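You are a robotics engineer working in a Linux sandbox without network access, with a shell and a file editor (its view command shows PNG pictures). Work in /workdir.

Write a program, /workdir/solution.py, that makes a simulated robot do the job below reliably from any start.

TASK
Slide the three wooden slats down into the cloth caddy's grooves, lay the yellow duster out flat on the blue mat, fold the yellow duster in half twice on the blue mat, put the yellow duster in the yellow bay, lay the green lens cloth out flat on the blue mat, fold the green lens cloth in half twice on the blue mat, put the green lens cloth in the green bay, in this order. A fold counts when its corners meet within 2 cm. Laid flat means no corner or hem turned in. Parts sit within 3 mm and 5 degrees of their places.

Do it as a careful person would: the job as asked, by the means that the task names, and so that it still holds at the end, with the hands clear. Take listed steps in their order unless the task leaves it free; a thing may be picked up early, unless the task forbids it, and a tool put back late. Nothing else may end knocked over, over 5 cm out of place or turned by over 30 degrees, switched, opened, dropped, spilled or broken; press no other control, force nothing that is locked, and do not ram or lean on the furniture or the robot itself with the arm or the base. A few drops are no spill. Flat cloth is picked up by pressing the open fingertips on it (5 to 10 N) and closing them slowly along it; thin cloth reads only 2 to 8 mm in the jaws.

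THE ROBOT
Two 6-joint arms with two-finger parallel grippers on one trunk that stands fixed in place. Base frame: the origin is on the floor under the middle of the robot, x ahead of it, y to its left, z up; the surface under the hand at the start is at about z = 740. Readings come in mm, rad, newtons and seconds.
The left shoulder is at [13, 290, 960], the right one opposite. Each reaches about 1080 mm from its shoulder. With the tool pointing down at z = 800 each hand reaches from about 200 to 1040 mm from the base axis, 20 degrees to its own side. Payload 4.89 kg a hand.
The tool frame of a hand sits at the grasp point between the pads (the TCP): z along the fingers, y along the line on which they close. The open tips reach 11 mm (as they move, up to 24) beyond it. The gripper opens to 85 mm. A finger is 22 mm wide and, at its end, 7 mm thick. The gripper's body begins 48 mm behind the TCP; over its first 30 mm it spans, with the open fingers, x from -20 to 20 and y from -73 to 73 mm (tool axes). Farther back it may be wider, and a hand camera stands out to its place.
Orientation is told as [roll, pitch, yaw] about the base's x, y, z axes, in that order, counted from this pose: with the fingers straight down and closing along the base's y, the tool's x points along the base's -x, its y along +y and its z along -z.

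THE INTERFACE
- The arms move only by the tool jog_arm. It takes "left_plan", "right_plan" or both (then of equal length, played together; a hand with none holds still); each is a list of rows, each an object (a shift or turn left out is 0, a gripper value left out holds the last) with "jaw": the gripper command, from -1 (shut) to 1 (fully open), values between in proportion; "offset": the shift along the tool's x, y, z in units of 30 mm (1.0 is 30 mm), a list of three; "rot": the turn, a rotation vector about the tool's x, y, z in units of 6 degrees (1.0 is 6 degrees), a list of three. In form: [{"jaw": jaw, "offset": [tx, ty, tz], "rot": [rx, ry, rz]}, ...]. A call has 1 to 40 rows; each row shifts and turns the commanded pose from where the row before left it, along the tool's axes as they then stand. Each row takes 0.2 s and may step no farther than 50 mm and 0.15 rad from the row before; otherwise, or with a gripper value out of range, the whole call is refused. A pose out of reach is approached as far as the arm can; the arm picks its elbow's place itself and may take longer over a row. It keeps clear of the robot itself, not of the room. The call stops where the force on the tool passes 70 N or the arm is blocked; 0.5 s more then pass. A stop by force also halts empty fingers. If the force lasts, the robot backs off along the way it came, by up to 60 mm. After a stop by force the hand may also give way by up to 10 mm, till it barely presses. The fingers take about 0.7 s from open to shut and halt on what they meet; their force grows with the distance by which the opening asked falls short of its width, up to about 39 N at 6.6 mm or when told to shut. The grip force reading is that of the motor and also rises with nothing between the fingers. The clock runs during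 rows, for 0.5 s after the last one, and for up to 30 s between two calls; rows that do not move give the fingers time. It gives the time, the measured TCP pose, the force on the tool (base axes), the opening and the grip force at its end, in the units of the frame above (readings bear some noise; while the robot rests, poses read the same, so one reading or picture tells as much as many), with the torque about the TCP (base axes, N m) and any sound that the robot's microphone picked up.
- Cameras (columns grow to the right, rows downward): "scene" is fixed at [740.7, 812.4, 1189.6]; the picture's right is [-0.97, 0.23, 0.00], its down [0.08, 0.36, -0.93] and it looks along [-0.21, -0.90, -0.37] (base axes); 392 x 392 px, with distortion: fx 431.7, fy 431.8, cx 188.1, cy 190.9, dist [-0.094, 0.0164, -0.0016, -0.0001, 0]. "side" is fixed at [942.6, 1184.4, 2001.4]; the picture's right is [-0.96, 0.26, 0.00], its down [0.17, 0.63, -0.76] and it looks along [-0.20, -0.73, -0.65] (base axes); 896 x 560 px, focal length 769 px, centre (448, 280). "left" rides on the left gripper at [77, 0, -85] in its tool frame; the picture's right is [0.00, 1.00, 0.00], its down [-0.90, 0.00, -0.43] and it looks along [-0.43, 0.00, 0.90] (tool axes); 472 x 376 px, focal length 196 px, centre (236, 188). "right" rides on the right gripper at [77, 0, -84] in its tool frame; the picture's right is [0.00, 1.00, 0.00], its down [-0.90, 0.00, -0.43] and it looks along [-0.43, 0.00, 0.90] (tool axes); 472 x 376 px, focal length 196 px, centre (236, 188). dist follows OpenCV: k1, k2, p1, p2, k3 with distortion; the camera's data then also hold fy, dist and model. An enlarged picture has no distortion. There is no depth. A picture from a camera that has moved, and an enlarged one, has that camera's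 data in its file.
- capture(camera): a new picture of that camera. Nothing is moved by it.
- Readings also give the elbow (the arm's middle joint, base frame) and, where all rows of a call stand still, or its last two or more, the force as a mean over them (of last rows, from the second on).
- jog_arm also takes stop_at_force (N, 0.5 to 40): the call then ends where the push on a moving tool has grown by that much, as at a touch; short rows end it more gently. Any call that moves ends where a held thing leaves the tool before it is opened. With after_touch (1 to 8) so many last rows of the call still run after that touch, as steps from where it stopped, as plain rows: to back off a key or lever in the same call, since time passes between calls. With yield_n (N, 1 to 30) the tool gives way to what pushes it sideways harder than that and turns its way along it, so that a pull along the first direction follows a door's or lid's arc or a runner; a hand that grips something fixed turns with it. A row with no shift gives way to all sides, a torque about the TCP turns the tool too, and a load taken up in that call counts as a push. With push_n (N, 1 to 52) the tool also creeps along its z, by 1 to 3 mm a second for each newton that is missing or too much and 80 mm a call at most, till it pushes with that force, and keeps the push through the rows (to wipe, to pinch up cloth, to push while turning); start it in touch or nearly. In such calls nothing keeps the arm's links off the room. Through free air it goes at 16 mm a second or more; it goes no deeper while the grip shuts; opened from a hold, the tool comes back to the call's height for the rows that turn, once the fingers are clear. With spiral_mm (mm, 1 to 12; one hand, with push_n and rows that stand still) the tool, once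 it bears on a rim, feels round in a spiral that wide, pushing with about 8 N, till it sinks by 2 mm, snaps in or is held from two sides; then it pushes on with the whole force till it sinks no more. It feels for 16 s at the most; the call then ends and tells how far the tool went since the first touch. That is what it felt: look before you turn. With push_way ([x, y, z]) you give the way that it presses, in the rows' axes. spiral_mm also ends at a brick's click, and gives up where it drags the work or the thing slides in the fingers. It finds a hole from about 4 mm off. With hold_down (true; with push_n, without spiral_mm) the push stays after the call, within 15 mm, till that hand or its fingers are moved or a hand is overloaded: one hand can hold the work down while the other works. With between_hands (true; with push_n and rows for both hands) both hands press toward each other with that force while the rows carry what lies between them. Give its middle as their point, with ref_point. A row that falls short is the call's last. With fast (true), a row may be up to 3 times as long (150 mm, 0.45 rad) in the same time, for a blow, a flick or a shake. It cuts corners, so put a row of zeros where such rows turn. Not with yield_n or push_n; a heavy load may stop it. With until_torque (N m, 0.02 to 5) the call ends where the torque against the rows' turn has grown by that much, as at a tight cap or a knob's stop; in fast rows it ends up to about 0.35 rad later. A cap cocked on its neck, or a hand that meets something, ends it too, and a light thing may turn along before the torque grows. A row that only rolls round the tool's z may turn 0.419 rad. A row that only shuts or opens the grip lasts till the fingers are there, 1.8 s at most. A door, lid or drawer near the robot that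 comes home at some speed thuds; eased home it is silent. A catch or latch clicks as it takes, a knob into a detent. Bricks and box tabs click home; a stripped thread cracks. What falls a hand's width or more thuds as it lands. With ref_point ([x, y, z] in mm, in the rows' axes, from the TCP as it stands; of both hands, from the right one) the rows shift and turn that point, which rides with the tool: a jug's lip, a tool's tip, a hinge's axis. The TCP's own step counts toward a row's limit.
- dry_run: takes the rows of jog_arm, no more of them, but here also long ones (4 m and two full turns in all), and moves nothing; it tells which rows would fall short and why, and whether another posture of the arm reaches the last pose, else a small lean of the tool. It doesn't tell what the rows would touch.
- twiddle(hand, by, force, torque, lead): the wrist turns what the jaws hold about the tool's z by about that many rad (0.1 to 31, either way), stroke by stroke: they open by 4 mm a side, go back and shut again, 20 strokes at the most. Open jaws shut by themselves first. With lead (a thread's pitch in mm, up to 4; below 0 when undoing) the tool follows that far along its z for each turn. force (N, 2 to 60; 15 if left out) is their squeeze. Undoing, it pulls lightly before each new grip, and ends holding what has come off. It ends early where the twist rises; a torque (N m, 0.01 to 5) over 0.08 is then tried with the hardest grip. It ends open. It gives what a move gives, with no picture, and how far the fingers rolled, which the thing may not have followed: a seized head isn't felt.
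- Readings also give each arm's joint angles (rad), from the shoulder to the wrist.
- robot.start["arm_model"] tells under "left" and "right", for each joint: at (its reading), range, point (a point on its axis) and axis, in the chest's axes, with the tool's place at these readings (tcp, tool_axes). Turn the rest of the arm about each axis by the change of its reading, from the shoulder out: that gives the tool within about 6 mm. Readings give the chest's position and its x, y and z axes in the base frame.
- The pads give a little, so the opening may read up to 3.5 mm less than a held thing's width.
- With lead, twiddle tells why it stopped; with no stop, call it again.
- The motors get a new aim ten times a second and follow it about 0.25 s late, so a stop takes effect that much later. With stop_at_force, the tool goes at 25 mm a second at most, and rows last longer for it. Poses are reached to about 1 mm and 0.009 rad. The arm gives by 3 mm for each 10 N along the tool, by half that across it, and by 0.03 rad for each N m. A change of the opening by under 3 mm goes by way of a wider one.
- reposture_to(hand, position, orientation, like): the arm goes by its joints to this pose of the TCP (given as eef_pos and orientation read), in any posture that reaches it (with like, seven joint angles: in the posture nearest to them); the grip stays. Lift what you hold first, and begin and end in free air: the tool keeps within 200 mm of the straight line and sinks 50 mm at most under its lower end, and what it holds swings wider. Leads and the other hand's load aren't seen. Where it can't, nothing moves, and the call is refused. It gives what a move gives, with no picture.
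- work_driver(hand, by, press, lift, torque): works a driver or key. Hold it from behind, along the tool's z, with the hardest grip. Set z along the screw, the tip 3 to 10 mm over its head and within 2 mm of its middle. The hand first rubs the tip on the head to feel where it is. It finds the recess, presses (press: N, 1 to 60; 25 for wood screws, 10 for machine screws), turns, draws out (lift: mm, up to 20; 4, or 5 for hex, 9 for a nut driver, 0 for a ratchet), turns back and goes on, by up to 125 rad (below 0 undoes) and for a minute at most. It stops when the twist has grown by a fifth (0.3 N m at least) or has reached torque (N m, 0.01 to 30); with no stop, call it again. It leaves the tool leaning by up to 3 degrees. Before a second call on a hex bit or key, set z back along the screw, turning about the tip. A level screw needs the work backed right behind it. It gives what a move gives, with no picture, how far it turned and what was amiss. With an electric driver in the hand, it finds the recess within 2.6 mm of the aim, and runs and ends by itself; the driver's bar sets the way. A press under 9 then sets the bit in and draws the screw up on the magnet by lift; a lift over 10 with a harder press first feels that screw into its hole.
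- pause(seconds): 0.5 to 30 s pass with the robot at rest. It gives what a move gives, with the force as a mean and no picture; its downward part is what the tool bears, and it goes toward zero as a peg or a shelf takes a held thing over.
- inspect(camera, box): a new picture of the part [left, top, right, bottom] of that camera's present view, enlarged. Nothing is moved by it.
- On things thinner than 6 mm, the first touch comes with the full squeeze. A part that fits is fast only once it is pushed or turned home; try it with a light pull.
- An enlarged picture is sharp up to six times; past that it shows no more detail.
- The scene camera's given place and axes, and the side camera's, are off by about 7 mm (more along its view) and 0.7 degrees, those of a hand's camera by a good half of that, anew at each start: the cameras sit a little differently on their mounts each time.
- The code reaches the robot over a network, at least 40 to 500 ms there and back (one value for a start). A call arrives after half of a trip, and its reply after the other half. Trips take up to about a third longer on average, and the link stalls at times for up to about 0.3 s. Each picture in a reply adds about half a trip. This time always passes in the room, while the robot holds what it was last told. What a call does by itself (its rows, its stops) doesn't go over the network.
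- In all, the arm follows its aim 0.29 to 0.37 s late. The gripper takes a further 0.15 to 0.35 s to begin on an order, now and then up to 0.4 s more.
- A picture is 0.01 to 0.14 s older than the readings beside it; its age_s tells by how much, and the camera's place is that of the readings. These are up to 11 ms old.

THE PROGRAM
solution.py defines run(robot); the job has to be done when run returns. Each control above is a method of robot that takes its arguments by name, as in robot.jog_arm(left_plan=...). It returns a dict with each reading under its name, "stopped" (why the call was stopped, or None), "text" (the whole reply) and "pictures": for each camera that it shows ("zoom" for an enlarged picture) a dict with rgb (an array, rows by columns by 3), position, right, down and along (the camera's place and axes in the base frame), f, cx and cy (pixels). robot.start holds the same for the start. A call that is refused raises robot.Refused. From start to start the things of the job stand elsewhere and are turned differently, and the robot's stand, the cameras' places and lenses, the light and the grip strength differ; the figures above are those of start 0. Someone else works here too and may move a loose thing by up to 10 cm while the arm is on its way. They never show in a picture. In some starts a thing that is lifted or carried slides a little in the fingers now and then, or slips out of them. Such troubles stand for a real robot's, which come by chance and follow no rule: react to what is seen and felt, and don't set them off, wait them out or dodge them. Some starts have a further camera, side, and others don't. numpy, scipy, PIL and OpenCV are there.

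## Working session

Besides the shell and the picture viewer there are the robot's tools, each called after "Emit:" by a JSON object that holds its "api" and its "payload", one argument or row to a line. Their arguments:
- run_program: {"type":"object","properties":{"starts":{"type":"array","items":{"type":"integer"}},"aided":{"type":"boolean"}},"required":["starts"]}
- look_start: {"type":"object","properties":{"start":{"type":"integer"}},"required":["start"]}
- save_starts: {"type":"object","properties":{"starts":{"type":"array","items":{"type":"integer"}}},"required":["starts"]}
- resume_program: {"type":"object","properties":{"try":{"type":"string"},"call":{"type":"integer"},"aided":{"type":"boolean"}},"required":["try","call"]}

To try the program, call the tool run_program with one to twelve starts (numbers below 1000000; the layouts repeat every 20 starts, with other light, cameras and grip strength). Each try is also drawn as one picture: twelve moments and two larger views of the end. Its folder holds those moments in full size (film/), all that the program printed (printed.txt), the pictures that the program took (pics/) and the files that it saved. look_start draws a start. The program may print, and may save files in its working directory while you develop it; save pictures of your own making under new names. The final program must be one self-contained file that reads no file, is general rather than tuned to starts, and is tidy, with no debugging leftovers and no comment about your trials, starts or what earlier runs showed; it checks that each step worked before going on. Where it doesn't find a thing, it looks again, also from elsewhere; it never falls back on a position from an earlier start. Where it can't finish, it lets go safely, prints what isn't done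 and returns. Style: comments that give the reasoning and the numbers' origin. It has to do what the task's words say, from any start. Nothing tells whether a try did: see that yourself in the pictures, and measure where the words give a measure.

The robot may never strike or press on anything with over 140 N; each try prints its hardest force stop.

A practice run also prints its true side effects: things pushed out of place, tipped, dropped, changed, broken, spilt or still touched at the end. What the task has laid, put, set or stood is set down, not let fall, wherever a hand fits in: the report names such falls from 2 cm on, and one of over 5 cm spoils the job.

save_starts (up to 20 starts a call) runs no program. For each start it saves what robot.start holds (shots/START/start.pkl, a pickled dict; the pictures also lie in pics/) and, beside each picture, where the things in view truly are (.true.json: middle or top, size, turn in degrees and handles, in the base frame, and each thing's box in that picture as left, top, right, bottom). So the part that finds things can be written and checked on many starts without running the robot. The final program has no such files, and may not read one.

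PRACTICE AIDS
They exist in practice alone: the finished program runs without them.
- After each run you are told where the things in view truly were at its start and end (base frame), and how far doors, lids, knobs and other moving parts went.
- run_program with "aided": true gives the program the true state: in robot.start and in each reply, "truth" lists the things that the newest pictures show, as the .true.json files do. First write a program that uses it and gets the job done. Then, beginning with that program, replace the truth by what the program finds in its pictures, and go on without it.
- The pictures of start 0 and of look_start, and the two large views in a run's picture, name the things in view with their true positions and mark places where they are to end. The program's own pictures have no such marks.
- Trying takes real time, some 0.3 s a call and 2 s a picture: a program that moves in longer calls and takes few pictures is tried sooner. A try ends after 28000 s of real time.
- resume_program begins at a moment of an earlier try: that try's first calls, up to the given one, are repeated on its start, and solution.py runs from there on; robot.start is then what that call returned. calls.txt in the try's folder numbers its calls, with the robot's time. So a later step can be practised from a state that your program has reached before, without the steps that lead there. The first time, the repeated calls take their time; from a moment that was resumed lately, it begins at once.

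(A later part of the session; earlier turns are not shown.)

```bash
cd /workdir; cat src/g_outline.py src/g_quad.py src/h_hold.py
```

```text
# ---------------------------------------------------------------- a cloth's outline

CLOTH_Z = TABLE_Z + 1.5             # the top of one layer
STEP = 2.0                          # an outline has a point every 2 mm


class Corner:
    """A square, sharp corner of an outline: its tip, and the ways in which its two edges leave it."""

    def __init__(self, index, tip, edges, doubt):
        self.index, self.tip, self.edges, self.doubt = index, tip, edges, doubt


class Outline:
    """A cloth as seen from above: a map of it with 1 mm cells, and its rim, anticlockwise."""

    def __init__(self, view, grid, mask, unseen):
        self.view, self.grid, self.mask = view, grid, mask
        self.area = float(mask.sum()) * grid.cell ** 2
        self.middle = grid.xy(np.argwhere(mask).mean(axis=0))
        self.whole = not (grown(mask, 3) & unseen).any()
        self.depth = ndimage.distance_transform_edt(mask) * grid.cell
        contour = max(cv2.findContours(mask.astype(np.uint8), cv2.RETR_EXTERNAL, cv2.CHAIN_APPROX_NONE)[0], key=len)
        rim = ndimage.gaussian_filter1d(grid.xy(contour[:, 0, ::-1]), 1.5, axis=0, mode="wrap")
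        if np.sum(rim[:, 0] * np.roll(rim[:, 1], -1) - rim[:, 1] * np.roll(rim[:, 0], -1)) < 0:
            rim = rim[::-1]
        rim = np.r_[rim, rim[:1]]
        length = np.r_[0, np.cumsum(np.linalg.norm(np.diff(rim, axis=0), axis=1))]
        marks = np.arange(0, length[-1], STEP)
        self.rim = np.stack([np.interp(marks, length, rim[:, k]) for k in (0, 1)], axis=1)
        # Folds show as shading: the slope of log brightness, in % per mm, away from the rim.
        rgb, _ = view.sample(view.project(grid.points(CLOTH_Z)))
        inner = (self.depth > 3.5).astype(np.float32)
        light = np.log(rgb[..., :2].sum(axis=-1) + 5) * inner
        light = cv2.GaussianBlur(light, (0, 0), 1.6) / (cv2.GaussianBlur(inner, (0, 0), 1.6) + 1e-4)
        self.shading = 100 * np.hypot(*np.gradient(light, grid.cell)) * (self.depth > 5)
        self.corners = self.find_corners()

    def point(self, index):
        return self.rim[np.asarray(index) % len(self.rim)]

    def line(self, index, sense, first, last):
        """The straight line through the rim from `first` to `last` mm on: point, way, worst misfit."""
        points = self.point(index + sense * np.arange(int(first / STEP), int(last / STEP) + 1))
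        middle = points.mean(axis=0)
        along = np.linalg.svd(points - middle, full_matrices=False)[2][0]
        along = along * np.sign(along @ (points[-1] - points[0]))
        return middle, along, float(np.abs((points - middle) @ left_of(along)).max())

    def bend(self, reach):
        """How far the rim turns to the left at each point, between the chords `reach` mm to either side."""
        n = int(reach / STEP)
        ahead, behind = np.roll(self.rim, -n, axis=0) - self.rim, self.rim - np.roll(self.rim, n, axis=0)
        return wrap(np.arctan2(ahead[:, 1], ahead[:, 0]) - np.arctan2(behind[:, 1], behind[:, 0]))

    def unevenness(self, xy, radius):
        i, j = np.rint(self.grid.index(xy)).astype(int)
        n = int(radius / self.grid.cell)
        patch = np.s_[max(i - n, 0):i + n + 1, max(j - n, 0):j + n + 1]
        values = self.shading[patch][self.depth[patch] > 5]
        return float(np.percentile(values, 92)) if values.size > 30 else 9.0

    def find_corners(self):
        """A fold that runs out at the hem makes a corner too, but that is blunt, shaded and
        seldom square: each of these adds to the doubt."""
        bend = self.bend(12)
        peaks = (bend > 0.8) & (bend == ndimage.maximum_filter1d(bend, 11, mode="wrap"))
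        corners = []
        for i in np.flatnonzero(peaks):
            (p, a, off_a), (q, b, off_b) = (self.line(i, sense, 6, 28) for sense in (1, -1))
            angle = math.degrees(math.acos(np.clip(a @ b, -1, 1)))
            if abs(angle - 90) > 25:
                continue
            tip = p + a * np.linalg.solve(np.c_[a, -b], q - p)[0]
            parts = ((angle - 90) / 12, max(norm(tip - self.rim[i]) - 1.5, 0) / 2.5, max(off_a, off_b) / 2.0,
                     self.unevenness(tip + 16 * (a + b), 14) / 2.5)
            corners.append(Corner(int(i), tip, {1: a, -1: b}, norm(parts)))
            corners[-1].parts = parts
        return corners

    def smooth_run(self, corner, sense, most):
        """How far the rim goes on from a corner without a kink."""
        bend = np.abs(self.bend(10))
        steps = np.arange(int(14 / STEP), int(most / STEP))
        kinks = np.flatnonzero(bend[(corner.index + sense * steps) % len(bend)] > 0.4)
        return STEP * steps[kinks[0]] + 6 if len(kinks) else most


def find_outline(view, colour, near, mat, caddy):
    """The largest patch of that colour round `near` that lies on the mat and outside the caddy."""
    grid = Grid.around(near, 290, 1.0)
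    points = grid.points(CLOTH_Z)
    label = view.classes_at(points)
    allowed = (mat.room(points) > -60) & (caddy.distance(points) > 0)
    # Seen aslant, the liners show beyond the caddy's walls.
    allowed &= caddy.distance(view.on_level(view.project(points), FLOOR_Z)) > 0
    parts = grid.blobs(opened(closed((label == colour) & allowed, 3), 3), 3000)
    if not parts:
        return None
    border = np.ones(grid.shape, bool)
    border[1:-1, 1:-1] = False
    return Outline(view, grid, ndimage.binary_fill_holes(parts[0]), (label == UNSEEN) | border)


class Quad:
    """The four straight hems that best fit an outline, anticlockwise; hem k runs from corner k to k + 1."""

    def __init__(self, outline):
        rim = outline.rim
        corners = cv2.boxPoints(cv2.minAreaRect(rim.astype(np.float32))).astype(float)
        if left_of(corners[1] - corners[0]) @ (corners[2] - corners[1]) < 0:
            corners = corners[::-1]
        slopes, shifts = (m.reshape(-1, 1) for m in np.meshgrid(np.linspace(-0.2, 0.2, 41), np.arange(-8.0, 36.0)))
        for _ in range(2):
            lines = []
            for a, b in zip(corners, np.roll(corners, -1, axis=0)):
                along, length = unit(b - a), norm(b - a)
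                s, d = (rim - a) @ along, (rim - a) @ left_of(along)
                near = (s > 0) & (s < length) & (d < 0.3 * length)
                off = d[near] - shifts - slopes * (s[near] - length / 2)
                # Cloth can be missing inside a hem's line but can't lie outside it.
                best = np.argmax(np.sum(np.exp(-(off / 2.5) ** 2) - 0.5 * (off < -5), axis=1))
                lines.append(((a + b) / 2 + shifts[best] * left_of(along), unit(along + slopes[best] * left_of(along))))
            corners = np.array([p + a * np.linalg.lstsq(np.c_[a, -b], q - p, rcond=None)[0][0]
                                for (p, a), (q, b) in zip(lines[-1:] + lines[:-1], lines)])
        self.corners, self.middle = corners, corners.mean(axis=0)
        steps = np.roll(corners, -1, axis=0) - corners
        self.sides = np.linalg.norm(steps, axis=1)
        self.along = steps / self.sides[:, None]
        self.inward = np.array([left_of(along) for along in self.along])
        self.skew = float(np.degrees(np.arcsin(np.abs(np.sum(self.along * np.roll(self.along, 1, axis=0), axis=1)).max())))
        # How far the rim stays away from each corner and from each hem, and how far it sticks out.
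        self.corner_gaps = np.array([np.linalg.norm(rim - c, axis=1).min() for c in corners])
        self.hem_gaps = np.array([max(np.linalg.norm(rim - (c + s * step), axis=1).min() for s in np.linspace(0.06, 0.94, 30))
                                  for c, step in zip(corners, steps)])
        self.excess = float(np.max([(c - rim) @ inward for c, inward in zip(corners, self.inward)]))

    def ends(self, k):
        """Hem k's two corners, each with the way along the hem from it."""
        return (self.corners[k], self.along[k]), (self.corners[(k + 1) % 4], -self.along[k])

    def hem_middle(self, k):
        return (self.corners[k % 4] + self.corners[(k + 1) % 4]) / 2

    def hem_toward(self, direction):
        return int(np.argmin(self.inward @ direction))


# ---------------------------------------------------------------- holding cloth

PINCH_GAP = 32.0                    # gathers a ridge 16 mm high
HEM_STRIP = 6.0                     # the cloth under the outer fingertip, which is 7 mm thick
HALF_FINGER = 11.0
PINCH_N = 7.0                       # the middle of the 5 to 10 N that the task names
SMOOTH_N = 4.0                      # enough for a fingertip to take the cloth along
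HOVER = 35.0
# A finger's shape, read off the hand's picture: height over the tip, half width, thickness.
FINGER_SHAPE = ((0, 11, 8), (15, 11, 8), (30, 11, 8), (38, 12, 13), (45, 20, 27), (52, 20, 32), (70, 20, 45))
HELD = 0.9                          # one pinched layer reads 1.5 to 2.5 mm, empty jaws 0.3 at most
SHUT_TIP = tip_length(0.0)
LEANS = (0.0, 0.17, -0.17, 0.3, -0.3, 0.42, -0.42)


class Nip:
    """A place to pinch. The inner finger stays at `xy` and the outer one comes toward it along
    `closing`, so that the rest of the cloth isn't pulled. `inward` is square to the edge being held.
    The hand comes down from `swoop` aside."""

    def __init__(self, xy, closing, inward=None, gap=PINCH_GAP, swoop=(0.0, 0.0), even=False):
        self.xy, self.closing, self.gap, self.swoop = np.array(xy, float), unit(closing), gap, swoop
        self.share = 0.0 if even else 1.0
        self.inward = self.closing if inward is None else unit(inward)

    def fingertips(self):
        middle = self.xy - self.share * self.gap / 2 * self.closing
        return middle + (self.gap / 2 + 3.5) * self.closing, middle - (self.gap / 2 + 3.5) * self.closing


class Hold:
    """One hand or two on an edge of cloth. The edge is square to `angle`, with the left hand at its
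    left end and `middle` between the fingertips. Each hand has a twist from closing along `angle`
    and a lean that keeps both fingertips level; `pitch` leans both wrists along `angle`."""

    def __init__(self, middle, angle, span, twist, lean, pitch=0.0):
        self.middle, self.angle, self.span = np.array(middle, float), angle, span
        self.twist, self.lean, self.pitch = twist, lean, pitch

    def but(self, **changes):
        return Hold(**{**vars(self), **changes})

    def at_height(self, height):
        return self.but(middle=at(self.middle, TABLE_Z + height))

    def toward(self, goal, s):
        def mix(a, b):
            return {h: mix(a[h], b[h]) for h in a} if isinstance(a, dict) else a + s * (b - a)
        return Hold(**{name: mix(value, vars(goal)[name]) for name, value in vars(self).items()})

    def pose(self, hand):
        """With no twist the camera is on the outside; a lean is toward the camera."""
        outward = self.angle + SIDE[hand] * math.pi / 2
        camera = outward + self.twist[hand]
        axes = turn(at(left_of(way(self.angle)), 0) * self.pitch) @ tool_axes(camera + math.pi, self.lean[hand] * way(camera))
        # A leaning fingertip stands on its corner.
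        tip = self.middle + at(way(outward) * self.span / 2, HALF_FINGER * abs(axes[2, 0]) + 7 * abs(axes[2, 1]))
        return Pose(tip - SHUT_TIP * axes[:, 2], axes)

    def poses(self):
        return {hand: self.pose(hand) for hand in self.twist}


def between(holds, parts):
    return [a.toward(b, (k + 1) / parts) for a, b in zip(holds, holds[1:]) for k in range(parts)]


class ClothHands:
    """Pinches, carries and lets go of cloth."""

    def __init__(self, site):
        self.site, self.arms = site, site.arms
        self.hold = self.nips = self.outer = self.open_poses = None

    def clear_of_caddy(self, pose, gap, bay=None):
        """What of the fingers is lower than the caddy's top has to be outside it, or inside that bay."""
        caddy = self.site.caddy
        local = np.array([(i * wide, j * (gap / 2 + thick), SHUT_TIP - height)
                          for i in (1, -1) for j in (1, -1) for height, wide, thick in FINGER_SHAPE])
        points = pose.p + local @ pose.axes.T
        outside = (caddy.distance(points) > 6) | (points[:, 2] > FLOOR_Z + SLAT_HIGH + 4)
        if bay is None:
            return bool(outside.all())
        along, across = np.abs((points[:, :2] - bay) @ np.array([caddy.along, caddy.across]).T).T
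        return bool(np.all(outside | (along < BAY / 2 - 3) & ((across < BAY / 2 - 2) | (points[:, 2] > TABLE_Z + CADDY_HIGH + 3))))

    def possible(self, holds, gap=PINCH_GAP, bay=None):
        rolls = {}
        for hold in holds:
            poses = hold.poses()
            for hand, pose in poses.items():
                roll = Posture(hand, pose).roll
                if (not self.arms.can(hand, pose) or abs(roll - rolls.get(hand, roll)) > math.pi
                        or not self.clear_of_caddy(pose, gap, bay)):
                    return False
                rolls[hand] = roll
            if len(poses) == 2 and Posture("left", poses["left"]).gap_to(Posture("right", poses["right"])) < 12:
                return False
        return True

    def holds_for(self, nips):
        """The ways to take these nips that the arms allow, the plainest first: each hand's nip, and the hold."""
        options = []
        for hands in ([("left",), ("right",)] if len(nips) == 1 else [HANDS, HANDS[::-1]]):
            by_hand = dict(zip(hands, nips))
            line = by_hand["left"].xy - by_hand["right"].xy if len(nips) == 2 else left_of(nips[0].inward)
            angle = wrap(heading(line) - math.pi / 2)
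            if len(nips) == 2 and abs(angle) > 2.2:
                continue
            middle = at(np.mean([nip.xy for nip in nips], axis=0), TABLE_Z)
            for flips in itertools.product((0.0, math.pi), repeat=len(nips)):
                twist = {h: wrap(heading(by_hand[h].closing) - angle, math.pi) + flip for h, flip in zip(hands, flips)}
                for leans in itertools.product(LEANS[:5 if len(nips) == 2 else 7], repeat=len(nips)):
                    hold = Hold(middle, angle, norm(line) * (len(nips) - 1), twist, dict(zip(hands, leans)))
                    cost = 3 * np.square(leans).sum() + 0.05 * sum(flips)
                    cost += 0.2 * abs(angle) if len(nips) == 2 else norm(middle - ARM_FOOT[hands[0]]) / 1500
                    options.append((cost, by_hand, hold))
        options.sort(key=lambda option: option[0])
        return ((by_hand, hold) for _, by_hand, hold in options
                if self.possible([hold, hold.at_height(80)], 2 * nips[0].gap))

    def squared(self, hold, nips):
        """The hold with each hand turned so that its bit of edge runs toward the other hand."""
        return hold.but(twist={h: t - wrap(heading(nips[h].inward) - hold.angle, math.pi) for h, t in hold.twist.items()})

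    def go(self, holds, speed, **options):
        """Carries the hold through these. A cloth that slips ends the call, but the move goes on."""
        path = between([self.hold] + list(holds), 3)
        self.hold = path[-1]
        while True:
            stopped = self.arms.move({h: [step.pose(h) for step in path] for h in self.hold.twist}, speed=speed, **options)
            if not stopped or "left the tool" not in stopped or options:
                return stopped
            note("SLIP", [self.arms.opening(h) for h in self.hold.twist])
            passed = np.argmin([sum(norm(step.pose(h).p - self.arms.aim[h].p) for h in step.twist) for step in path])
            path = path[min(passed + 1, len(path) - 1):]

    def holding(self):
        return all(self.arms.opening(hand) > HELD for hand in self.hold.twist)

    def jaw_rows(self, gaps):
        """Poses that keep the inner fingers where they are while the jaws go through these gaps."""
        arms = self.arms
        return {h: [arms.aim[h].moved(self.outer[h] * (gap - arms.gap[h]) / 2 * unit(at(arms.aim[h].axes[:, 1], 0)))
                    for gap in gaps[h]] for h in gaps}

    def hover(self, nips, hold):
        self.nips, self.hold = nips, hold
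        poses = hold.poses()
        self.outer = {h: -np.sign(poses[h].axes[:2, 1] @ nips[h].closing) * nips[h].share for h in nips}
        self.open_poses = {h: poses[h].moved(at(-nips[h].closing * nips[h].share * nips[h].gap / 2, 0)) for h in nips}
        self.arms.travel({h: p.moved(at(nips[h].swoop, HOVER)) for h, p in self.open_poses.items()}, over=880,
                         gaps={h: nips[h].gap for h in nips})

    def press(self, force):
        arms = self.arms
        arms.move({h: p.raised(4) for h, p in self.open_poses.items()}, speed=60)
        arms.play({h: [arms.aim[h]] * 3 for h in self.nips}, push_n=force)

    def pinch(self):
        """Presses the open fingertips on the cloth, shuts them slowly and lifts a little. Tells whether all hold."""
        arms = self.arms
        self.press(PINCH_N)
        gaps = {h: list(np.linspace(nip.gap, 0, int(min(n.gap for n in self.nips.values()) / 3.2) + 1)[1:]) + [0.0] * 3
                for h, nip in self.nips.items()}
        arms.play(self.jaw_rows(gaps), gaps, push_n=PINCH_N)
        before = [arms.opening(h) for h in self.nips]
        if self.holding():
            self.go([self.hold.at_height(25)], speed=80)
        note("pinched", before, [arms.opening(h) for h in self.nips])
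        return self.holding()

    def smooth_out(self, spread=0.0, floor=0.0):
        """The pinch backward: the outer fingers draw the ridges flat. With `spread` the hands then
        move apart by so much, since a taut hem can't stay turned in."""
        arms = self.arms
        if self.hold.middle[2] > TABLE_Z + floor + 10:
            self.go([self.hold.at_height(floor + 6)], speed=80)
        arms.play({h: [arms.aim[h]] * 3 for h in self.nips}, push_n=SMOOTH_N)
        gaps = {h: list(np.linspace(0, nip.gap + 2, 9)[1:]) + [nip.gap + 2] * 2 for h, nip in self.nips.items()}
        arms.play(self.jaw_rows(gaps), gaps, push_n=SMOOTH_N)
        if spread:
            self.draw_apart(spread)
        self.withdraw()

    def draw_apart(self, distance):
        shift = at(left_of(way(self.hold.angle)) * distance / 2, 0)
        self.arms.move({h: self.arms.aim[h].moved(SIDE[h] * shift) for h in HANDS}, speed=20, still=1, push_n=SMOOTH_N)

    def let_go(self, gap=PINCH_GAP):
        self.arms.jaws({h: gap for h in self.nips})
        self.withdraw()

    def withdraw(self):
        arms = self.arms
        arms.move({h: [arms.aim[h].raised(15), arms.aim[h].raised(70)] for h in self.nips}, speed=100)

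    def pull(self):
        """The tension between the two hands."""
        return float((self.arms.force("right") - self.arms.force("left"))[:2] @ left_of(way(self.hold.angle))) / 2

    def stretch(self, most):
        """Draws the hands apart till the cloth is taut, and eases it by its stretch (about 1 N a mm)."""
        stopped = self.go([self.hold.but(span=most)], speed=9, stop_at_force=3)
        tips = [self.arms.aim[h].p + SHUT_TIP * self.arms.aim[h].axes[:, 2] for h in HANDS]
        span = norm(tips[0] - tips[1])
        note("stretched", round(span), round(self.pull(), 1), bool(stopped))
        self.hold = self.hold.but(span=span)
        self.go([self.hold.but(span=span - max(self.pull(), 0.0) - 4)], speed=60)
```

```bash
cd /workdir; cat src/i_cloth.py src/j_fold.py
```

```text
# ---------------------------------------------------------------- laying a cloth out

CLOTH_SIDE = 273.0                  # both cloths, as measured on them
SIDE_INSET = HALF_FINGER + 2        # a finger's middle from a hem that it runs along
SHARP = 6.5                         # blur leaves a flat corner up to 5 mm short of where its hems meet
STYLE = ['X']


def slope(hold, end, ahead, drop, pitch=0.0):
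    """Holds that lay down `drop` mm of hanging cloth behind the hands, which come to rest at `end`.
    The hem is already moving when it meets the mat, so that it trails; the way is longer than the
    cloth, so that the mat draws it out."""
    def above(back, height):
        return hold.but(middle=at(end - back * ahead, TABLE_Z + height))
    last = above(0, 6).but(pitch=pitch * float(np.sign(ahead @ way(hold.angle))))
    return [above(drop + 60, drop + 30), above(drop + 45, drop + 5), above(drop - 10, drop - 32), last]


class ClothWork(ClothHands):
    def __init__(self, site, colour):
        super().__init__(site)
        self.colour = colour
        self.misses = []
        self.near = self.spot = self.free = None
        self.ahead = None           # the way in which the cloth was last laid down

    def choose_spot(self, views):
        """The place on the mat with room for the cloth, as near the robot's middle as may be."""
        grid, site = WHOLE_TABLE, self.site
        points = grid.points(TABLE_Z)
        on_mat = site.mat.room(points)
        foreign = opened(~np.isin(grid.classes(views, TABLE_Z), (MAT, UNSEEN, self.colour)), 7) & (on_mat > 15)
        self.free = np.minimum.reduce([on_mat + 25, site.caddy.distance(points) - 15,
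                                       ndimage.distance_transform_edt(~foreign) * grid.cell])
        score = np.minimum(self.free, 215) - 0.25 * np.linalg.norm(points[..., :2] - (570, 60), axis=-1)
        self.spot = grid.xy(np.unravel_index(np.argmax(score), grid.shape))
        note("spot", self.spot, grid.value(self.free, self.spot))

    def search(self):
        """Finds the cloth roughly, anywhere on the mat."""
        grid, site = WHOLE_TABLE, self.site
        points = grid.points(TABLE_Z)
        for height in (1120.0, 1200.0):
            views = site.survey(height)
            mask = (grid.classes(views, TABLE_Z + 8) == self.colour) & (site.mat.room(points) > -40)
            parts = grid.blobs(opened(mask & (site.caddy.distance(points) > 0), 5), 3000)
            if parts:
                self.near = grid.box(parts[0])[0]
                self.choose_spot(views)
                return
        raise Trouble("it isn't in sight")

    def look(self):
        arms, site = self.arms, self.site
        for height in (420, 420, 500, 420, 500):
            if self.near is None:
                self.search()
            for hand in sorted(HANDS, key=lambda h: norm(self.near - ARM_FOOT[h][:2])):
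                pose = arms.view_pose(hand, at(self.near, TABLE_Z), height)
                if pose is not None:
                    break
            else:
                raise Trouble("it lies out of reach")
            arms.travel({hand: pose}, still=1, aside=True)
            outline = find_outline(arms.look(hand, MIDDLE_BOX), self.colour, self.near, site.mat, site.caddy)
            self.near = None if outline is None else outline.middle
            if outline is not None and outline.whole:
                outline.colour = self.colour; keep(outline)
                return outline
        raise Trouble("it isn't in sight")

    def reach(self, outline, nips, hold):
        """Brings the hands over the nips. Tells whether the cloth is still where it was seen:
        if it has been moved, the mat shows through inside its outline."""
        keep(outline, [p for n in nips.values() for p in n.fingertips()])
        self.hover(nips, hold)
        points = outline.grid.points(CLOTH_Z)[::3, ::3]
        inside = outline.depth[::3, ::3] > 7
        bare = np.zeros(inside.shape, bool)
        for hand in nips:
            view = self.arms.look(hand, fingers=True)
            rgb, seen = view.sample(view.project(points))
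            bare |= inside & seen & (colour_classes(rgb) == MAT) & (rgb.max(axis=-1) > 55)
        note("bare", opened(bare, 2).sum() * 9)
        return opened(bare, 2).sum() * (3 * outline.grid.cell) ** 2 < 400

    def corner_nips(self, tip, along, inward):
        """At a corner, for holding the hem that leaves it `along`: closing square to that hem, and along it."""
        deep = PINCH_GAP + HEM_STRIP
        nips = [Nip(tip + SIDE_INSET * along + deep * inward, inward), Nip(tip + deep * along + SIDE_INSET * inward, along, inward)]
        return nips if STYLE[0] == 'X' else nips[::-1]

    def hem_nip(self, outline, index):
        middle, along, _ = outline.line(index, 1, -12, 12)
        return Nip(middle + (PINCH_GAP + HEM_STRIP) * left_of(along), left_of(along))

    def risk(self, outline, nip):
        """A fingertip that lands on a fold creases it for good, or keeps the other tip off the cloth."""
        inner, outer = nip.fingertips()
        off_cloth = outline.grid.value(outline.depth, inner) < 6
        rough = max(outline.unevenness(inner, 13), outline.unevenness((inner + outer) / 2, 13))
        return 16 * min(rough, 8) + 200 * off_cloth + 70 * sum(norm(nip.xy - miss) < 15 for miss in self.misses)

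    def choices(self, outline, most_hands):
        """Where to take the cloth next, the most promising first, with the length that will hang.
        Under a held stretch of hem the cloth hangs flat, so a corner and the farthest bit of hem
        that can be followed from it bring out the whole edge below that corner."""
        found, side = [], CLOTH_SIDE

        def offer(score, nips, drop):
            if len(nips) <= most_hands and (len(nips) == 1 or norm(nips[0].xy - nips[1].xy) > 55):
                found.append((score - sum(self.risk(outline, nip) for nip in nips), nips, drop))

        def nips_at(corner, sense):
            return enumerate(self.corner_nips(corner.tip, corner.edges[sense], corner.edges[-sense]))

        for corner in outline.corners:
            for sense in (1, -1):
                run = outline.smooth_run(corner, sense, side + 20)
                for style, first in nips_at(corner, sense):
                    for second in outline.corners:
                        # Two corners less than a side apart along the rim may be the ends of one hem.
                        length = STEP * ((second.index - corner.index) % len(outline.rim))
                        if sense == 1 and 0.55 * side < length < side + 15:
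                            score = 400 if length > 0.85 * side and run > length - 20 else 310
                            for other_style, nip in nips_at(second, -1):
                                offer(score - 70 * (corner.doubt + second.doubt) - 25 * (style + other_style), [first, nip], side - 25)
                    for length in np.arange(min(run, side) - 16, 75, -15):
                        nip = self.hem_nip(outline, corner.index + sense * int(length / STEP))
                        offer(40 + min(length, 140) + 0.1 * length - 70 * corner.doubt, [first, nip], math.hypot(side, side - length) - 30)
                    offer(-10 - 70 * corner.doubt, [first], 1.41 * side - 35)
        # Hung up by any other point, the cloth ends in a corner.
        for index in range(0, len(outline.rim), 12):
            nip = self.hem_nip(outline, index)
            offer(-150 + 0.3 * norm(nip.xy - outline.middle), [nip], 1.2 * side)
        found.sort(key=lambda choice: -choice[0])
        note("scores", [round(f[0]) for f in found[:3]])
        return [(nips, drop) for _, nips, drop in found[:40]]

    def has_room(self, hold, half_width):
        """The hem below this hold finds free mat."""
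        ends = hold.middle[:2] + np.outer((-1, 0, 1), left_of(way(hold.angle)) * half_width)
        return (self.site.caddy.distance(ends).min() > 10 and WHOLE_TABLE.value(self.free, ends).min() > -50
                and WHOLE_TABLE.value(self.free, hold.middle[:2]) > -30)

    def lay_path(self, nips, hold, drop, face_down):
        """Up till the cloth hangs free, round to the work place and down. Returns the holds and the way."""
        two = len(nips) == 2
        square = self.squared(hold, nips).but(lean=hold.lean if two else dict.fromkeys(nips, 0.0))
        forward = np.sign(sum(nip.inward for nip in nips.values()) @ way(hold.angle)) * (1 if face_down else -1)
        angles = (0.0, 0.35, -0.35, 0.7, -0.7) if two else hold.angle + np.radians([0, 45, -45, 90, -90, 135, -135, 180])
        for lean in (0.0, 0.15, 0.3):
            for angle in angles:
                ahead = forward * way(angle)
                down = slope(square.but(angle=angle, pitch=-lean * math.cos(angle)), self.spot + ahead * (drop / 2 - 10), ahead, drop)
                up = hold.but(middle=at(hold.middle[:2] + 0.3 * (down[0].middle - hold.middle)[:2] * two, down[0].middle[2]))
                if self.has_room(down[1], CLOTH_SIDE / 2 if two else 60) and self.possible(between([hold, up] + down, 2)):
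                    return [up] + down, ahead
        return None

    def hang_and_lay(self, outline, choices, face_down=False):
        """Lays the cloth down anew by the first of these grips that the arms allow. Tells whether that went as meant."""
        plans = ((nips, hold, self.lay_path(nips, hold, drop, face_down)) for wanted, drop in choices
                 for nips, hold in itertools.islice(self.holds_for(wanted), 5))
        plan = next((plan for plan in plans if plan[2] is not None), None)
        if plan is None:
            note("NO PLAN")
            return False
        nips, hold, (path, ahead) = plan
        note("lay", face_down, hold.angle, hold.twist, hold.lean, path[2].angle, path[2].pitch)
        if not self.reach(outline, nips, hold):
            return False
        if not self.pinch():
            self.misses += [nip.xy for h, nip in nips.items() if self.arms.opening(h) <= HELD]
            self.smooth_out()
            return False
        self.misses = []
        self.go(path[:2], speed=200)
        if len(nips) == 2 and self.holding() and not face_down:
            self.stretch(CLOTH_SIDE + 10)
            path = [step.but(span=self.hold.span) for step in path]
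        self.go(path[2:], speed=130)
        self.near, self.ahead, held = self.spot, ahead, self.holding()
        if face_down or not held:
            self.let_go()
        else:
            self.smooth_out(spread=10 * (len(nips) == 2))
        return held

    def turn_over(self, outline, quad):
        """Cloth keeps a crease, and a hem that is creased downward goes under again whenever it is laid
        the same way up. Laid face down it opens. The worst hem goes last, to be taken next."""
        faults = quad.hem_gaps + quad.corner_gaps + np.roll(quad.corner_gaps, -1)
        faults += [3 * max(outline.unevenness(quad.hem_middle(k) + 25 * quad.inward[k], 25), 1) for k in range(4)]
        choices = []
        for k in (np.argsort(-faults) + 2) % 4:
            nips = [Nip(tip + 35 * along + 60 * quad.inward[k], quad.inward[k]) for tip, along in quad.ends(k)]
            choices.append((nips, CLOTH_SIDE - 60))
        return self.hang_and_lay(outline, choices, face_down=True)

    def lay_by_last_hem(self, outline, quad):
        """Takes the hem that trailed. A corner that stands up is met from inside, which tips it outward."""
        k = quad.hem_toward(-self.ahead)
        gaps = quad.corner_gaps[[k, (k + 1) % 4]]
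        if abs(quad.sides[k] - CLOTH_SIDE) > 15 or gaps.max() > 45:
            return self.hang_and_lay(outline, self.choices(outline, 2))
        ends = [self.corner_nips(tip, along, quad.inward[k]) for tip, along in quad.ends(k)]
        for nips, gap, (_, along) in zip(ends, gaps, quad.ends(k)):
            for nip in nips:
                nip.swoop = unit(along + quad.inward[k]) * HOVER * (gap > SHARP)
        return self.hang_and_lay(outline, [(list(pair), CLOTH_SIDE - 25) for pair in zip(*ends)])

    def draw_taut(self, outline, quad, k):
        """A fingertip on each corner of hem k draws a wrinkle or a dent out of it."""
        nips = [Nip(tip + 22 * along + 14 * quad.inward[k], quad.inward[k], gap=0.0) for tip, along in quad.ends(k)]
        nips, hold = next(self.holds_for(nips), (None, None))
        if hold is not None and self.reach(outline, nips, hold):
            self.press(SMOOTH_N)
            self.draw_apart(max(CLOTH_SIDE - quad.sides[k], 0) + 12)
            self.withdraw()

    def lay_flat(self):
        last, pulls, stalls, best = None, 0, 0, 0.0
        for _ in range(ROUNDS):
            outline = self.look()
            quad = Quad(outline)
            share = outline.area / CLOTH_SIDE ** 2
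            slack = np.maximum(CLOTH_SIDE - 2 - quad.sides, quad.hem_gaps)
            note("outline", last, round(share, 3), quad.sides, quad.corner_gaps, quad.hem_gaps, round(quad.excess), round(quad.skew))
            spread = share > 0.72 and quad.skew < 14 and quad.excess < 15
            corners_out = spread and share > 0.9 and quad.corner_gaps.max() < SHARP and quad.sides.min() > CLOTH_SIDE - 24
            if corners_out and slack.max() < 5.5 and self.site.mat.room(quad.corners).min() > 0:
                return outline
            stalls, best = (0, share) if share > best + 0.03 else (stalls + 1, best)
            if corners_out and slack.max() >= 5.5 and pulls < 4:
                self.draw_taut(outline, quad, int(np.argmax(slack)))
                pulls += 1
                continue
            pulls = 0
            if last == "face down":
                last = "face up" if self.lay_by_last_hem(outline, quad) else None
            elif spread and (share > 0.85 or stalls):
                last = "face down" if self.turn_over(outline, quad) else None
            else:
                # A fold that both hands keep taking along comes undone when it hangs from one point.
                most_hands = 1 if stalls > 1 else 2
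                last = "face up" if self.hang_and_lay(outline, self.choices(outline, most_hands)) else None
                if most_hands == 1:
                    stalls, best = 0, 0.0
        raise Trouble("it couldn't be laid flat")
ROUNDS=12


# ---------------------------------------------------------------- folding and putting away

FOLD_GAP = 38.0                     # in the middle of a cloth a pinch needs more to gather than at its hem
CREASE_PITCH = 0.5                  # tips the held crease forward, so that it lies down when let go


class Folding(ClothWork):
    def crease_nips(self, quad, k):
        """The two ends of the line that halves hems k and k + 2."""
        a, b = quad.hem_middle(k), quad.hem_middle(k + 2)
        along = unit(b - a)
        shift = left_of(along) * FOLD_GAP / 2
        return [Nip(end + shift, shift, gap=FOLD_GAP) for end in (a + SIDE_INSET * along, b - SIDE_INSET * along)]

    def fold_plans(self, quad, hems, angles):
        for k in hems:
            half = (quad.sides[k] + quad.sides[k + 2]) / 4
            drop = half - FOLD_GAP / 2
            for nips, hold in itertools.islice(self.holds_for(self.crease_nips(quad, k)), 5):
                for angle, forward in itertools.product(angles, (-1, 1)):
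                    ahead = forward * way(angle)
                    down = slope(hold.but(angle=angle), self.spot + ahead * (half / 2 - 8), ahead, drop, CREASE_PITCH)
                    path = [hold.at_height(drop + 30)] + down
                    if self.has_room(down[1], hold.span / 2 + SIDE_INSET) and self.possible(between([hold] + path, 2)):
                        yield nips, hold, path, ahead

    def fold(self, outline, quad, hems, angles):
        """Pinches the cloth along the line of the fold and lifts it: the halves hang down face to face with
        their corners together, and are laid down as one. No hem is gripped, so none gets turned in."""
        plan = next(self.fold_plans(quad, hems, angles), None)
        if plan is None:
            raise Trouble("the hands can't reach the line of the fold")
        nips, hold, path, ahead = plan
        note("fold", hold.angle, hold.twist, hold.lean, path[-1].angle, ahead)
        if not self.reach(outline, nips, hold):
            return
        if not self.pinch():
            return self.smooth_out()
        self.go(path[:2], speed=110)
        spy(self.arms, 'scene', path[1].middle - UP * 70, 160, 'hang')
        self.go(path[2:4], speed=100)
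        shot(self.arms, 'left', 'dl', (116, 90, 356, 260)); shot(self.arms, 'right', 'dr', (116, 90, 356, 260))
        self.go(path[4:], speed=100)
        self.near, self.ahead = self.spot, ahead
        self.arms.jaws({h: 14.0 for h in nips})
        self.go([self.hold.at_height(20), self.hold.at_height(60).but(pitch=0.0)], speed=70)

    def stow_plans(self, quad):
        """By the middle of the last crease, and over the bay toward one of the caddy's long walls,
        which are lower than the slats."""
        caddy = self.site.caddy
        bay = caddy.bay(self.colour)
        k = quad.hem_toward(self.ahead)
        if VAR['stow'] == 'X':
            inset, pitch = 22.0, -0.13
            nip = Nip(quad.hem_middle(k) + inset * quad.inward[k], quad.inward[k], gap=32.0)
        else:
            inset, pitch = 11.0, 0.0
            nip = Nip(quad.hem_middle(k) + inset * quad.inward[k], quad.along[k], quad.inward[k], gap=FOLD_GAP, even=True)
        length = (quad.sides[k - 1] + quad.sides[k - 3]) / 2
        drop = length - 22
        for nips, hold in itertools.islice(self.holds_for([nip]), 12):
            for ahead, whole_turns, lean in itertools.product((caddy.across, -caddy.across), (0, 1, -1), (0.0, 0.1, -0.1)):
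                angle = hold.angle + wrap(heading(-ahead) - hold.angle) + 2 * math.pi * whole_turns
                turned = hold.but(angle=angle, lean=dict.fromkeys(nips, lean))
                path = [hold.at_height(drop + 80)] + [turned.but(middle=at(bay + ahead * forth, FLOOR_Z + height)) for forth, height in (
                    (-45, drop + 75), (-50, drop + 20), (-length / 2, drop + 8), (-length / 2 + 35, drop - 20), (length / 2 - inset, 10))]
                path[-1] = path[-1].but(pitch=1.5 * pitch)
                if self.possible(between([hold] + path, 3), gap=18 if pitch else FOLD_GAP, bay=bay):
                    yield nips, hold.but(pitch=pitch), path, ahead

    def stow(self, outline, quad):
        plan = next(self.stow_plans(quad), None)
        if plan is None:
            raise Trouble("no hand reaches both it and its bay")
        nips, hold, path, ahead = plan
        note("stow", VAR['stow'], hold.angle, hold.twist, hold.lean, path[-1].angle, path[-1].lean)
        if not self.reach(outline, nips, hold):
            return False
        if not self.pinch():
            self.smooth_out()
            return False
        hand = next(iter(nips))
        shot(self.arms, hand, 'grip', (150, 150, 322, 290))
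        idle = other(hand)
        self.arms.travel({idle: max(self.arms.rest_poses(idle), key=lambda pose: Posture(idle, pose).gap_to(Posture(hand, path[-1].pose(hand))))})
        self.go(path[:2], speed=130)
        spy(self.arms, 'scene', path[1].middle - UP * 70, 130, 'carry')
        self.go(path[2:], speed=80)
        if VAR['stow'] == 'X':
            self.arms.jaws({hand: 18.0})
            self.go([self.hold.but(middle=self.hold.middle + at(ahead * forth, up)) for forth, up in ((3, 8), (10, 25), (10, 70))], speed=60)
        else:
            self.smooth_out(floor=CADDY_FLOOR + 3)
        return True
```

```bash
cd /workdir; cat src/z_trace.py src/exp10.py src/exp11.py
```

```text
np.set_printoptions(precision=1, suppress=True, linewidth=200)
import time as _time, pickle as _pickle
_LOG = open('log.txt', 'w', buffering=1)
_T0 = _time.time()
_RIG = [None]
def trace(rig, plans, options):
    _RIG[0] = rig
    r = rig.reading
    s = '   t=%.1f w=%.0f ' % (r['time_s'], _time.time() - _T0)
    for n in sorted(plans):
        h = n[:-5]
        s += '%s n%d p%s e%s F%s o%.1f | ' % (h[0], len(plans[n]), np.array(r[h + '_eef_pos']), rig.measured(h).p - rig.aim[h].p, rig.force(h), r[h + '_opening'])
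    extra = [l[:260] for l in r['text'].split('\n') if not (l.startswith(('left_', 'right_', 'time_s', 'chest', 'stops so')) or 'joints allow' in l)]
    print(s, options or '', ' / '.join(extra), file=_LOG)
def note(*a):
    print('#t=%.0f' % (_RIG[0].reading['time_s'] if _RIG[0] else 0), *a, file=_LOG)
def truth(r, name):
    return [t for t in r.get('truth', []) if t['name'] == name]
def save_state(site, name):
    a = site.arms
    _pickle.dump(dict(mount=a.mount, balance=a.balance, mat=vars(site.mat), caddy=(site.caddy.middle, site.caddy.angle), gap=a.gap, t=a.reading['time_s']), open(name + '.pkl', 'wb'))
def load_state(robot, path):
    d = _pickle.load(open(path, 'rb'))
    arms = Arms(robot); site = Site(arms)
    arms.mount, arms.balance, arms.gap = d['mount'], d['balance'], d['gap']
    site.mat = arms.mat = Mat.__new__(Mat); vars(site.mat).update(d['mat'])
    site.caddy = Caddy(*d['caddy'])
    return site
_KEPT = [0, None]
def keep(o, extra=()):
    if _KEPT[1] is not o: _KEPT[0] += 1
    if _KEPT[1] is not o: note('pic', _KEPT[0], true_cloth(o.colour))
    _KEPT[1] = o
    G = Grid.around(o.middle, 200, 1.0)
    rgb, _ = o.view.sample(o.view.project(G.points(741.5)))
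    im = np.ascontiguousarray(np.clip(rgb * 1.15, 0, 255).astype(np.uint8)[..., ::-1])
    P = lambda xy: tuple(int(round(v)) for v in G.index(xy)[::-1])
    for c in o.corners:
        cv2.circle(im, P(c.tip), 4, (0, 0, 255), 1)
        cv2.putText(im, '%.1f' % c.doubt, tuple(np.array(P(c.tip)) + [-10, -8]), cv2.FONT_HERSHEY_SIMPLEX, 0.5, (255, 255, 255), 1, cv2.LINE_AA)
    for p in extra: cv2.circle(im, P(p), 6, (255, 0, 255), 2)
    cv2.putText(im, 't=%.0f (%.0f,%.0f)' % (_RIG[0].reading['time_s'], *o.middle), (3, 395), cv2.FONT_HERSHEY_SIMPLEX, 0.5, (255, 255, 255), 1, cv2.LINE_AA)
    cv2.imwrite('o%02d.png' % _KEPT[0], im)
def snap(work):
    pass
TIPBOX = (171, 160, 301, 264)
def shot(arms, hand, name, box=TIPBOX):
    p = arms.robot.inspect(camera=hand, box=list(box))['pictures']['zoom']['rgb']
    _KEPT[0] += 1
    cv2.imwrite('o%02d_%s.png' % (_KEPT[0], name), np.clip(p[..., ::-1] * 1.3, 0, 255).astype(np.uint8))
def guarded(f):
    def run(robot):
        import traceback
        try: f(Tap(robot))
        except Exception as e:
            note('EXC', traceback.format_exc()); print('EXC', repr(e)[:150])
    return run
_FIX = {}
def spy(arms, cam, point, half, name):
    if cam not in _FIX: _FIX[cam] = arms.robot.capture(camera=cam)['pictures'][cam]
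    c = _FIX[cam]
    d = np.array(point, float) - c['position']
    z = d @ c['along']; u = c['cx'] + c['f'] * (d @ c['right']) / z; v = c['cy'] + c['f'] * (d @ c['down']) / z
    r = c['f'] * half / z
    H, W = c['rgb'].shape[:2]; r = min(r, 150); u = np.clip(u, r + 1, W - r - 1); v = np.clip(v, r + 1, H - r - 1)
    try: p = arms.robot.inspect(camera=cam, box=[int(u - r), int(v - r), int(u + r), int(v + r)])['pictures']['zoom']['rgb']
    except Exception as e: return note('spy', repr(e))
    _KEPT[0] += 1
    cv2.imwrite('o%02d_%s.png' % (_KEPT[0], name), np.clip(p[..., ::-1] * 1.3, 0, 255).astype(np.uint8))
_TRUE = {}
class Tap:
    def __init__(s, r): s._r = r; s.start = r.start; s.Refused = r.Refused
    def __getattr__(s, n):
        def call(**k):
            r = getattr(s._r, n)(**k)
            for t in r.get('truth') or []: _TRUE[t['name']] = t
            return r
        return call
def true_cloth(colour):
    t = _TRUE.get('yellow duster' if colour == YELLOW else 'green lens cloth')
    if not t or 'corners' not in t: return ''
    c = np.array(t['corners']); d = np.sort([norm(a - b) for a, b in itertools.combinations(c, 2)])
    return 'TRUE d%s z%s top %s' % (d.round().astype(int), (c[:, 2] - 740).round().astype(int), t.get('top_z', 0) - 740)
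import os
VAR={}
def qn(name,o):
    q=Quad(o); note(name,round(o.area/CLOTH_SIDE**2,3),q.sides,q.corner_gaps,q.hem_gaps,round(q.excess),round(q.skew)); return q
def cloth(site,colour):
    w=Folding(site,colour); arms=site.arms
    try: o=w.lay_flat(); note('FLAT')
    except Trouble as e:
        note('TROUBLE',e); o=w.look()
    q=Quad(o)
    if w.ahead is None: w.ahead=np.array([-1.,0])
    for _ in range(3):
        if q.sides.min()<200: break
        hems=sorted((0,1),key=lambda k:abs(q.along[k]@w.ahead)*(1 if STYLE[0]=='X' else -1))
        w.fold(o,q,hems,(-0.7,-0.45,0.7,0.0)); o=w.look(); q=qn('fold1',o)
    for _ in range(3):
        if q.sides.max()<200: break
        w.fold(o,q,[int(np.argmax(q.sides[:2]))],(0.0,-0.4,0.4,-0.8,0.8)); o=w.look(); q=qn('fold2',o)
    spy(arms,'scene',at(o.middle,745),110,'packet')
    for _ in range(3):
        if w.stow(o,q): break
        o=w.look(); q=qn('again',o)
    bay=at(site.caddy.bay(colour),FLOOR_Z)
    arms.travel({'right':arms.view_pose('right',bay,300)},still=1,aside=True)
    shot(arms,'right','bay',MIDDLE_BOX)
    spy(arms,'scene',bay,130,'bay'); note('INBAY',true_cloth(colour))
@guarded
def run(robot):
    n=int(os.getcwd().split('start')[-1])
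    STYLE[0]='XY'[n%2]; VAR['stow']='XY'[n%4//2]
    arms=Arms(robot); site=Site(arms)
    site.locate()
    try: SlatWork(site).run()
    except Trouble as e:
        note('SLAT TROUBLE',e); arms.jaws({'right':40.}); arms.move({'right':arms.aim['right'].at_height(950)})
    save_state(site,'slats'); note('SLATS DONE',STYLE,VAR)
    for colour in (YELLOW,GREEN):
        try: cloth(site,colour)
        except Trouble as e:
            note('CLOTH TROUBLE',e); arms.jaws({h:40. for h in HANDS}); arms.move({h:arms.aim[h].at_height(1000) for h in HANDS})
import os
VAR={}
def qn(name,o):
    q=Quad(o); note(name,round(o.area/CLOTH_SIDE**2,3),q.sides,q.corner_gaps,q.hem_gaps,round(q.excess),round(q.skew)); return q

def trial(w, kind, inset, gap, pitch):
    arms=w.arms
    o=w.look(); q=qn('before',o)
    k=q.hem_toward(w.ahead)
    length=(q.sides[k-1]+q.sides[k-3])/2
    if kind=='X':
        nip=Nip(q.hem_middle(k)+inset*q.inward[k],q.inward[k],gap=gap)
    else:
        nip=Nip(q.hem_middle(k)+inset*q.inward[k]+gap/2*q.along[k],q.along[k],q.inward[k],gap=gap)
    nips,hold=next(w.holds_for([nip]))
    hold=hold.but(pitch=pitch); h=next(iter(nips))
    w.reach(o,nips,hold)
    ok=w.pinch()
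    shot(arms,h,kind+'grip',(150,150,322,290))
    drop=length-inset
    ahead=w.ahead
    w.go([hold.at_height(drop+60).but(pitch=0)],speed=100)
    spy(arms,'scene',w.hold.middle-UP*70,110,kind+'carry')
    path=[hold.but(pitch=0,middle=at(w.spot+ahead*f,TABLE_Z+z)) for f,z in ((-50,drop+20),(-length/2,drop+8),(-length/2+35,drop-20),(length/2-inset+3,8))]
    if kind=='X':
        path[-1]=path[-1].but(pitch=-0.25)
        w.go(path,speed=80)
        arms.jaws({h:18.})
        w.go([w.hold.but(middle=w.hold.middle+at(ahead*6,8)),w.hold.but(middle=w.hold.middle+at(ahead*12,25)),w.hold.but(middle=w.hold.middle+at(ahead*12,70))],speed=60)
    else:
        w.go(path,speed=80)
        w.smooth_out()
    spy(arms,'scene',at(w.spot,745),110,kind+'packet')
@guarded
def run(robot):
    site=load_state(robot,'/workdir/runs/013_start16/slats.pkl')
    _RIG[0]=site.arms
    w=Folding(site,YELLOW); w.near=w.spot=np.array([592.,157.]); w.ahead=np.array([-1.,0])
    for t in TRIALS: trial(w,*t)
    qn('after',w.look())
TRIALS=[('X',22,32,-0.13),('Y',11,38,0)]
```

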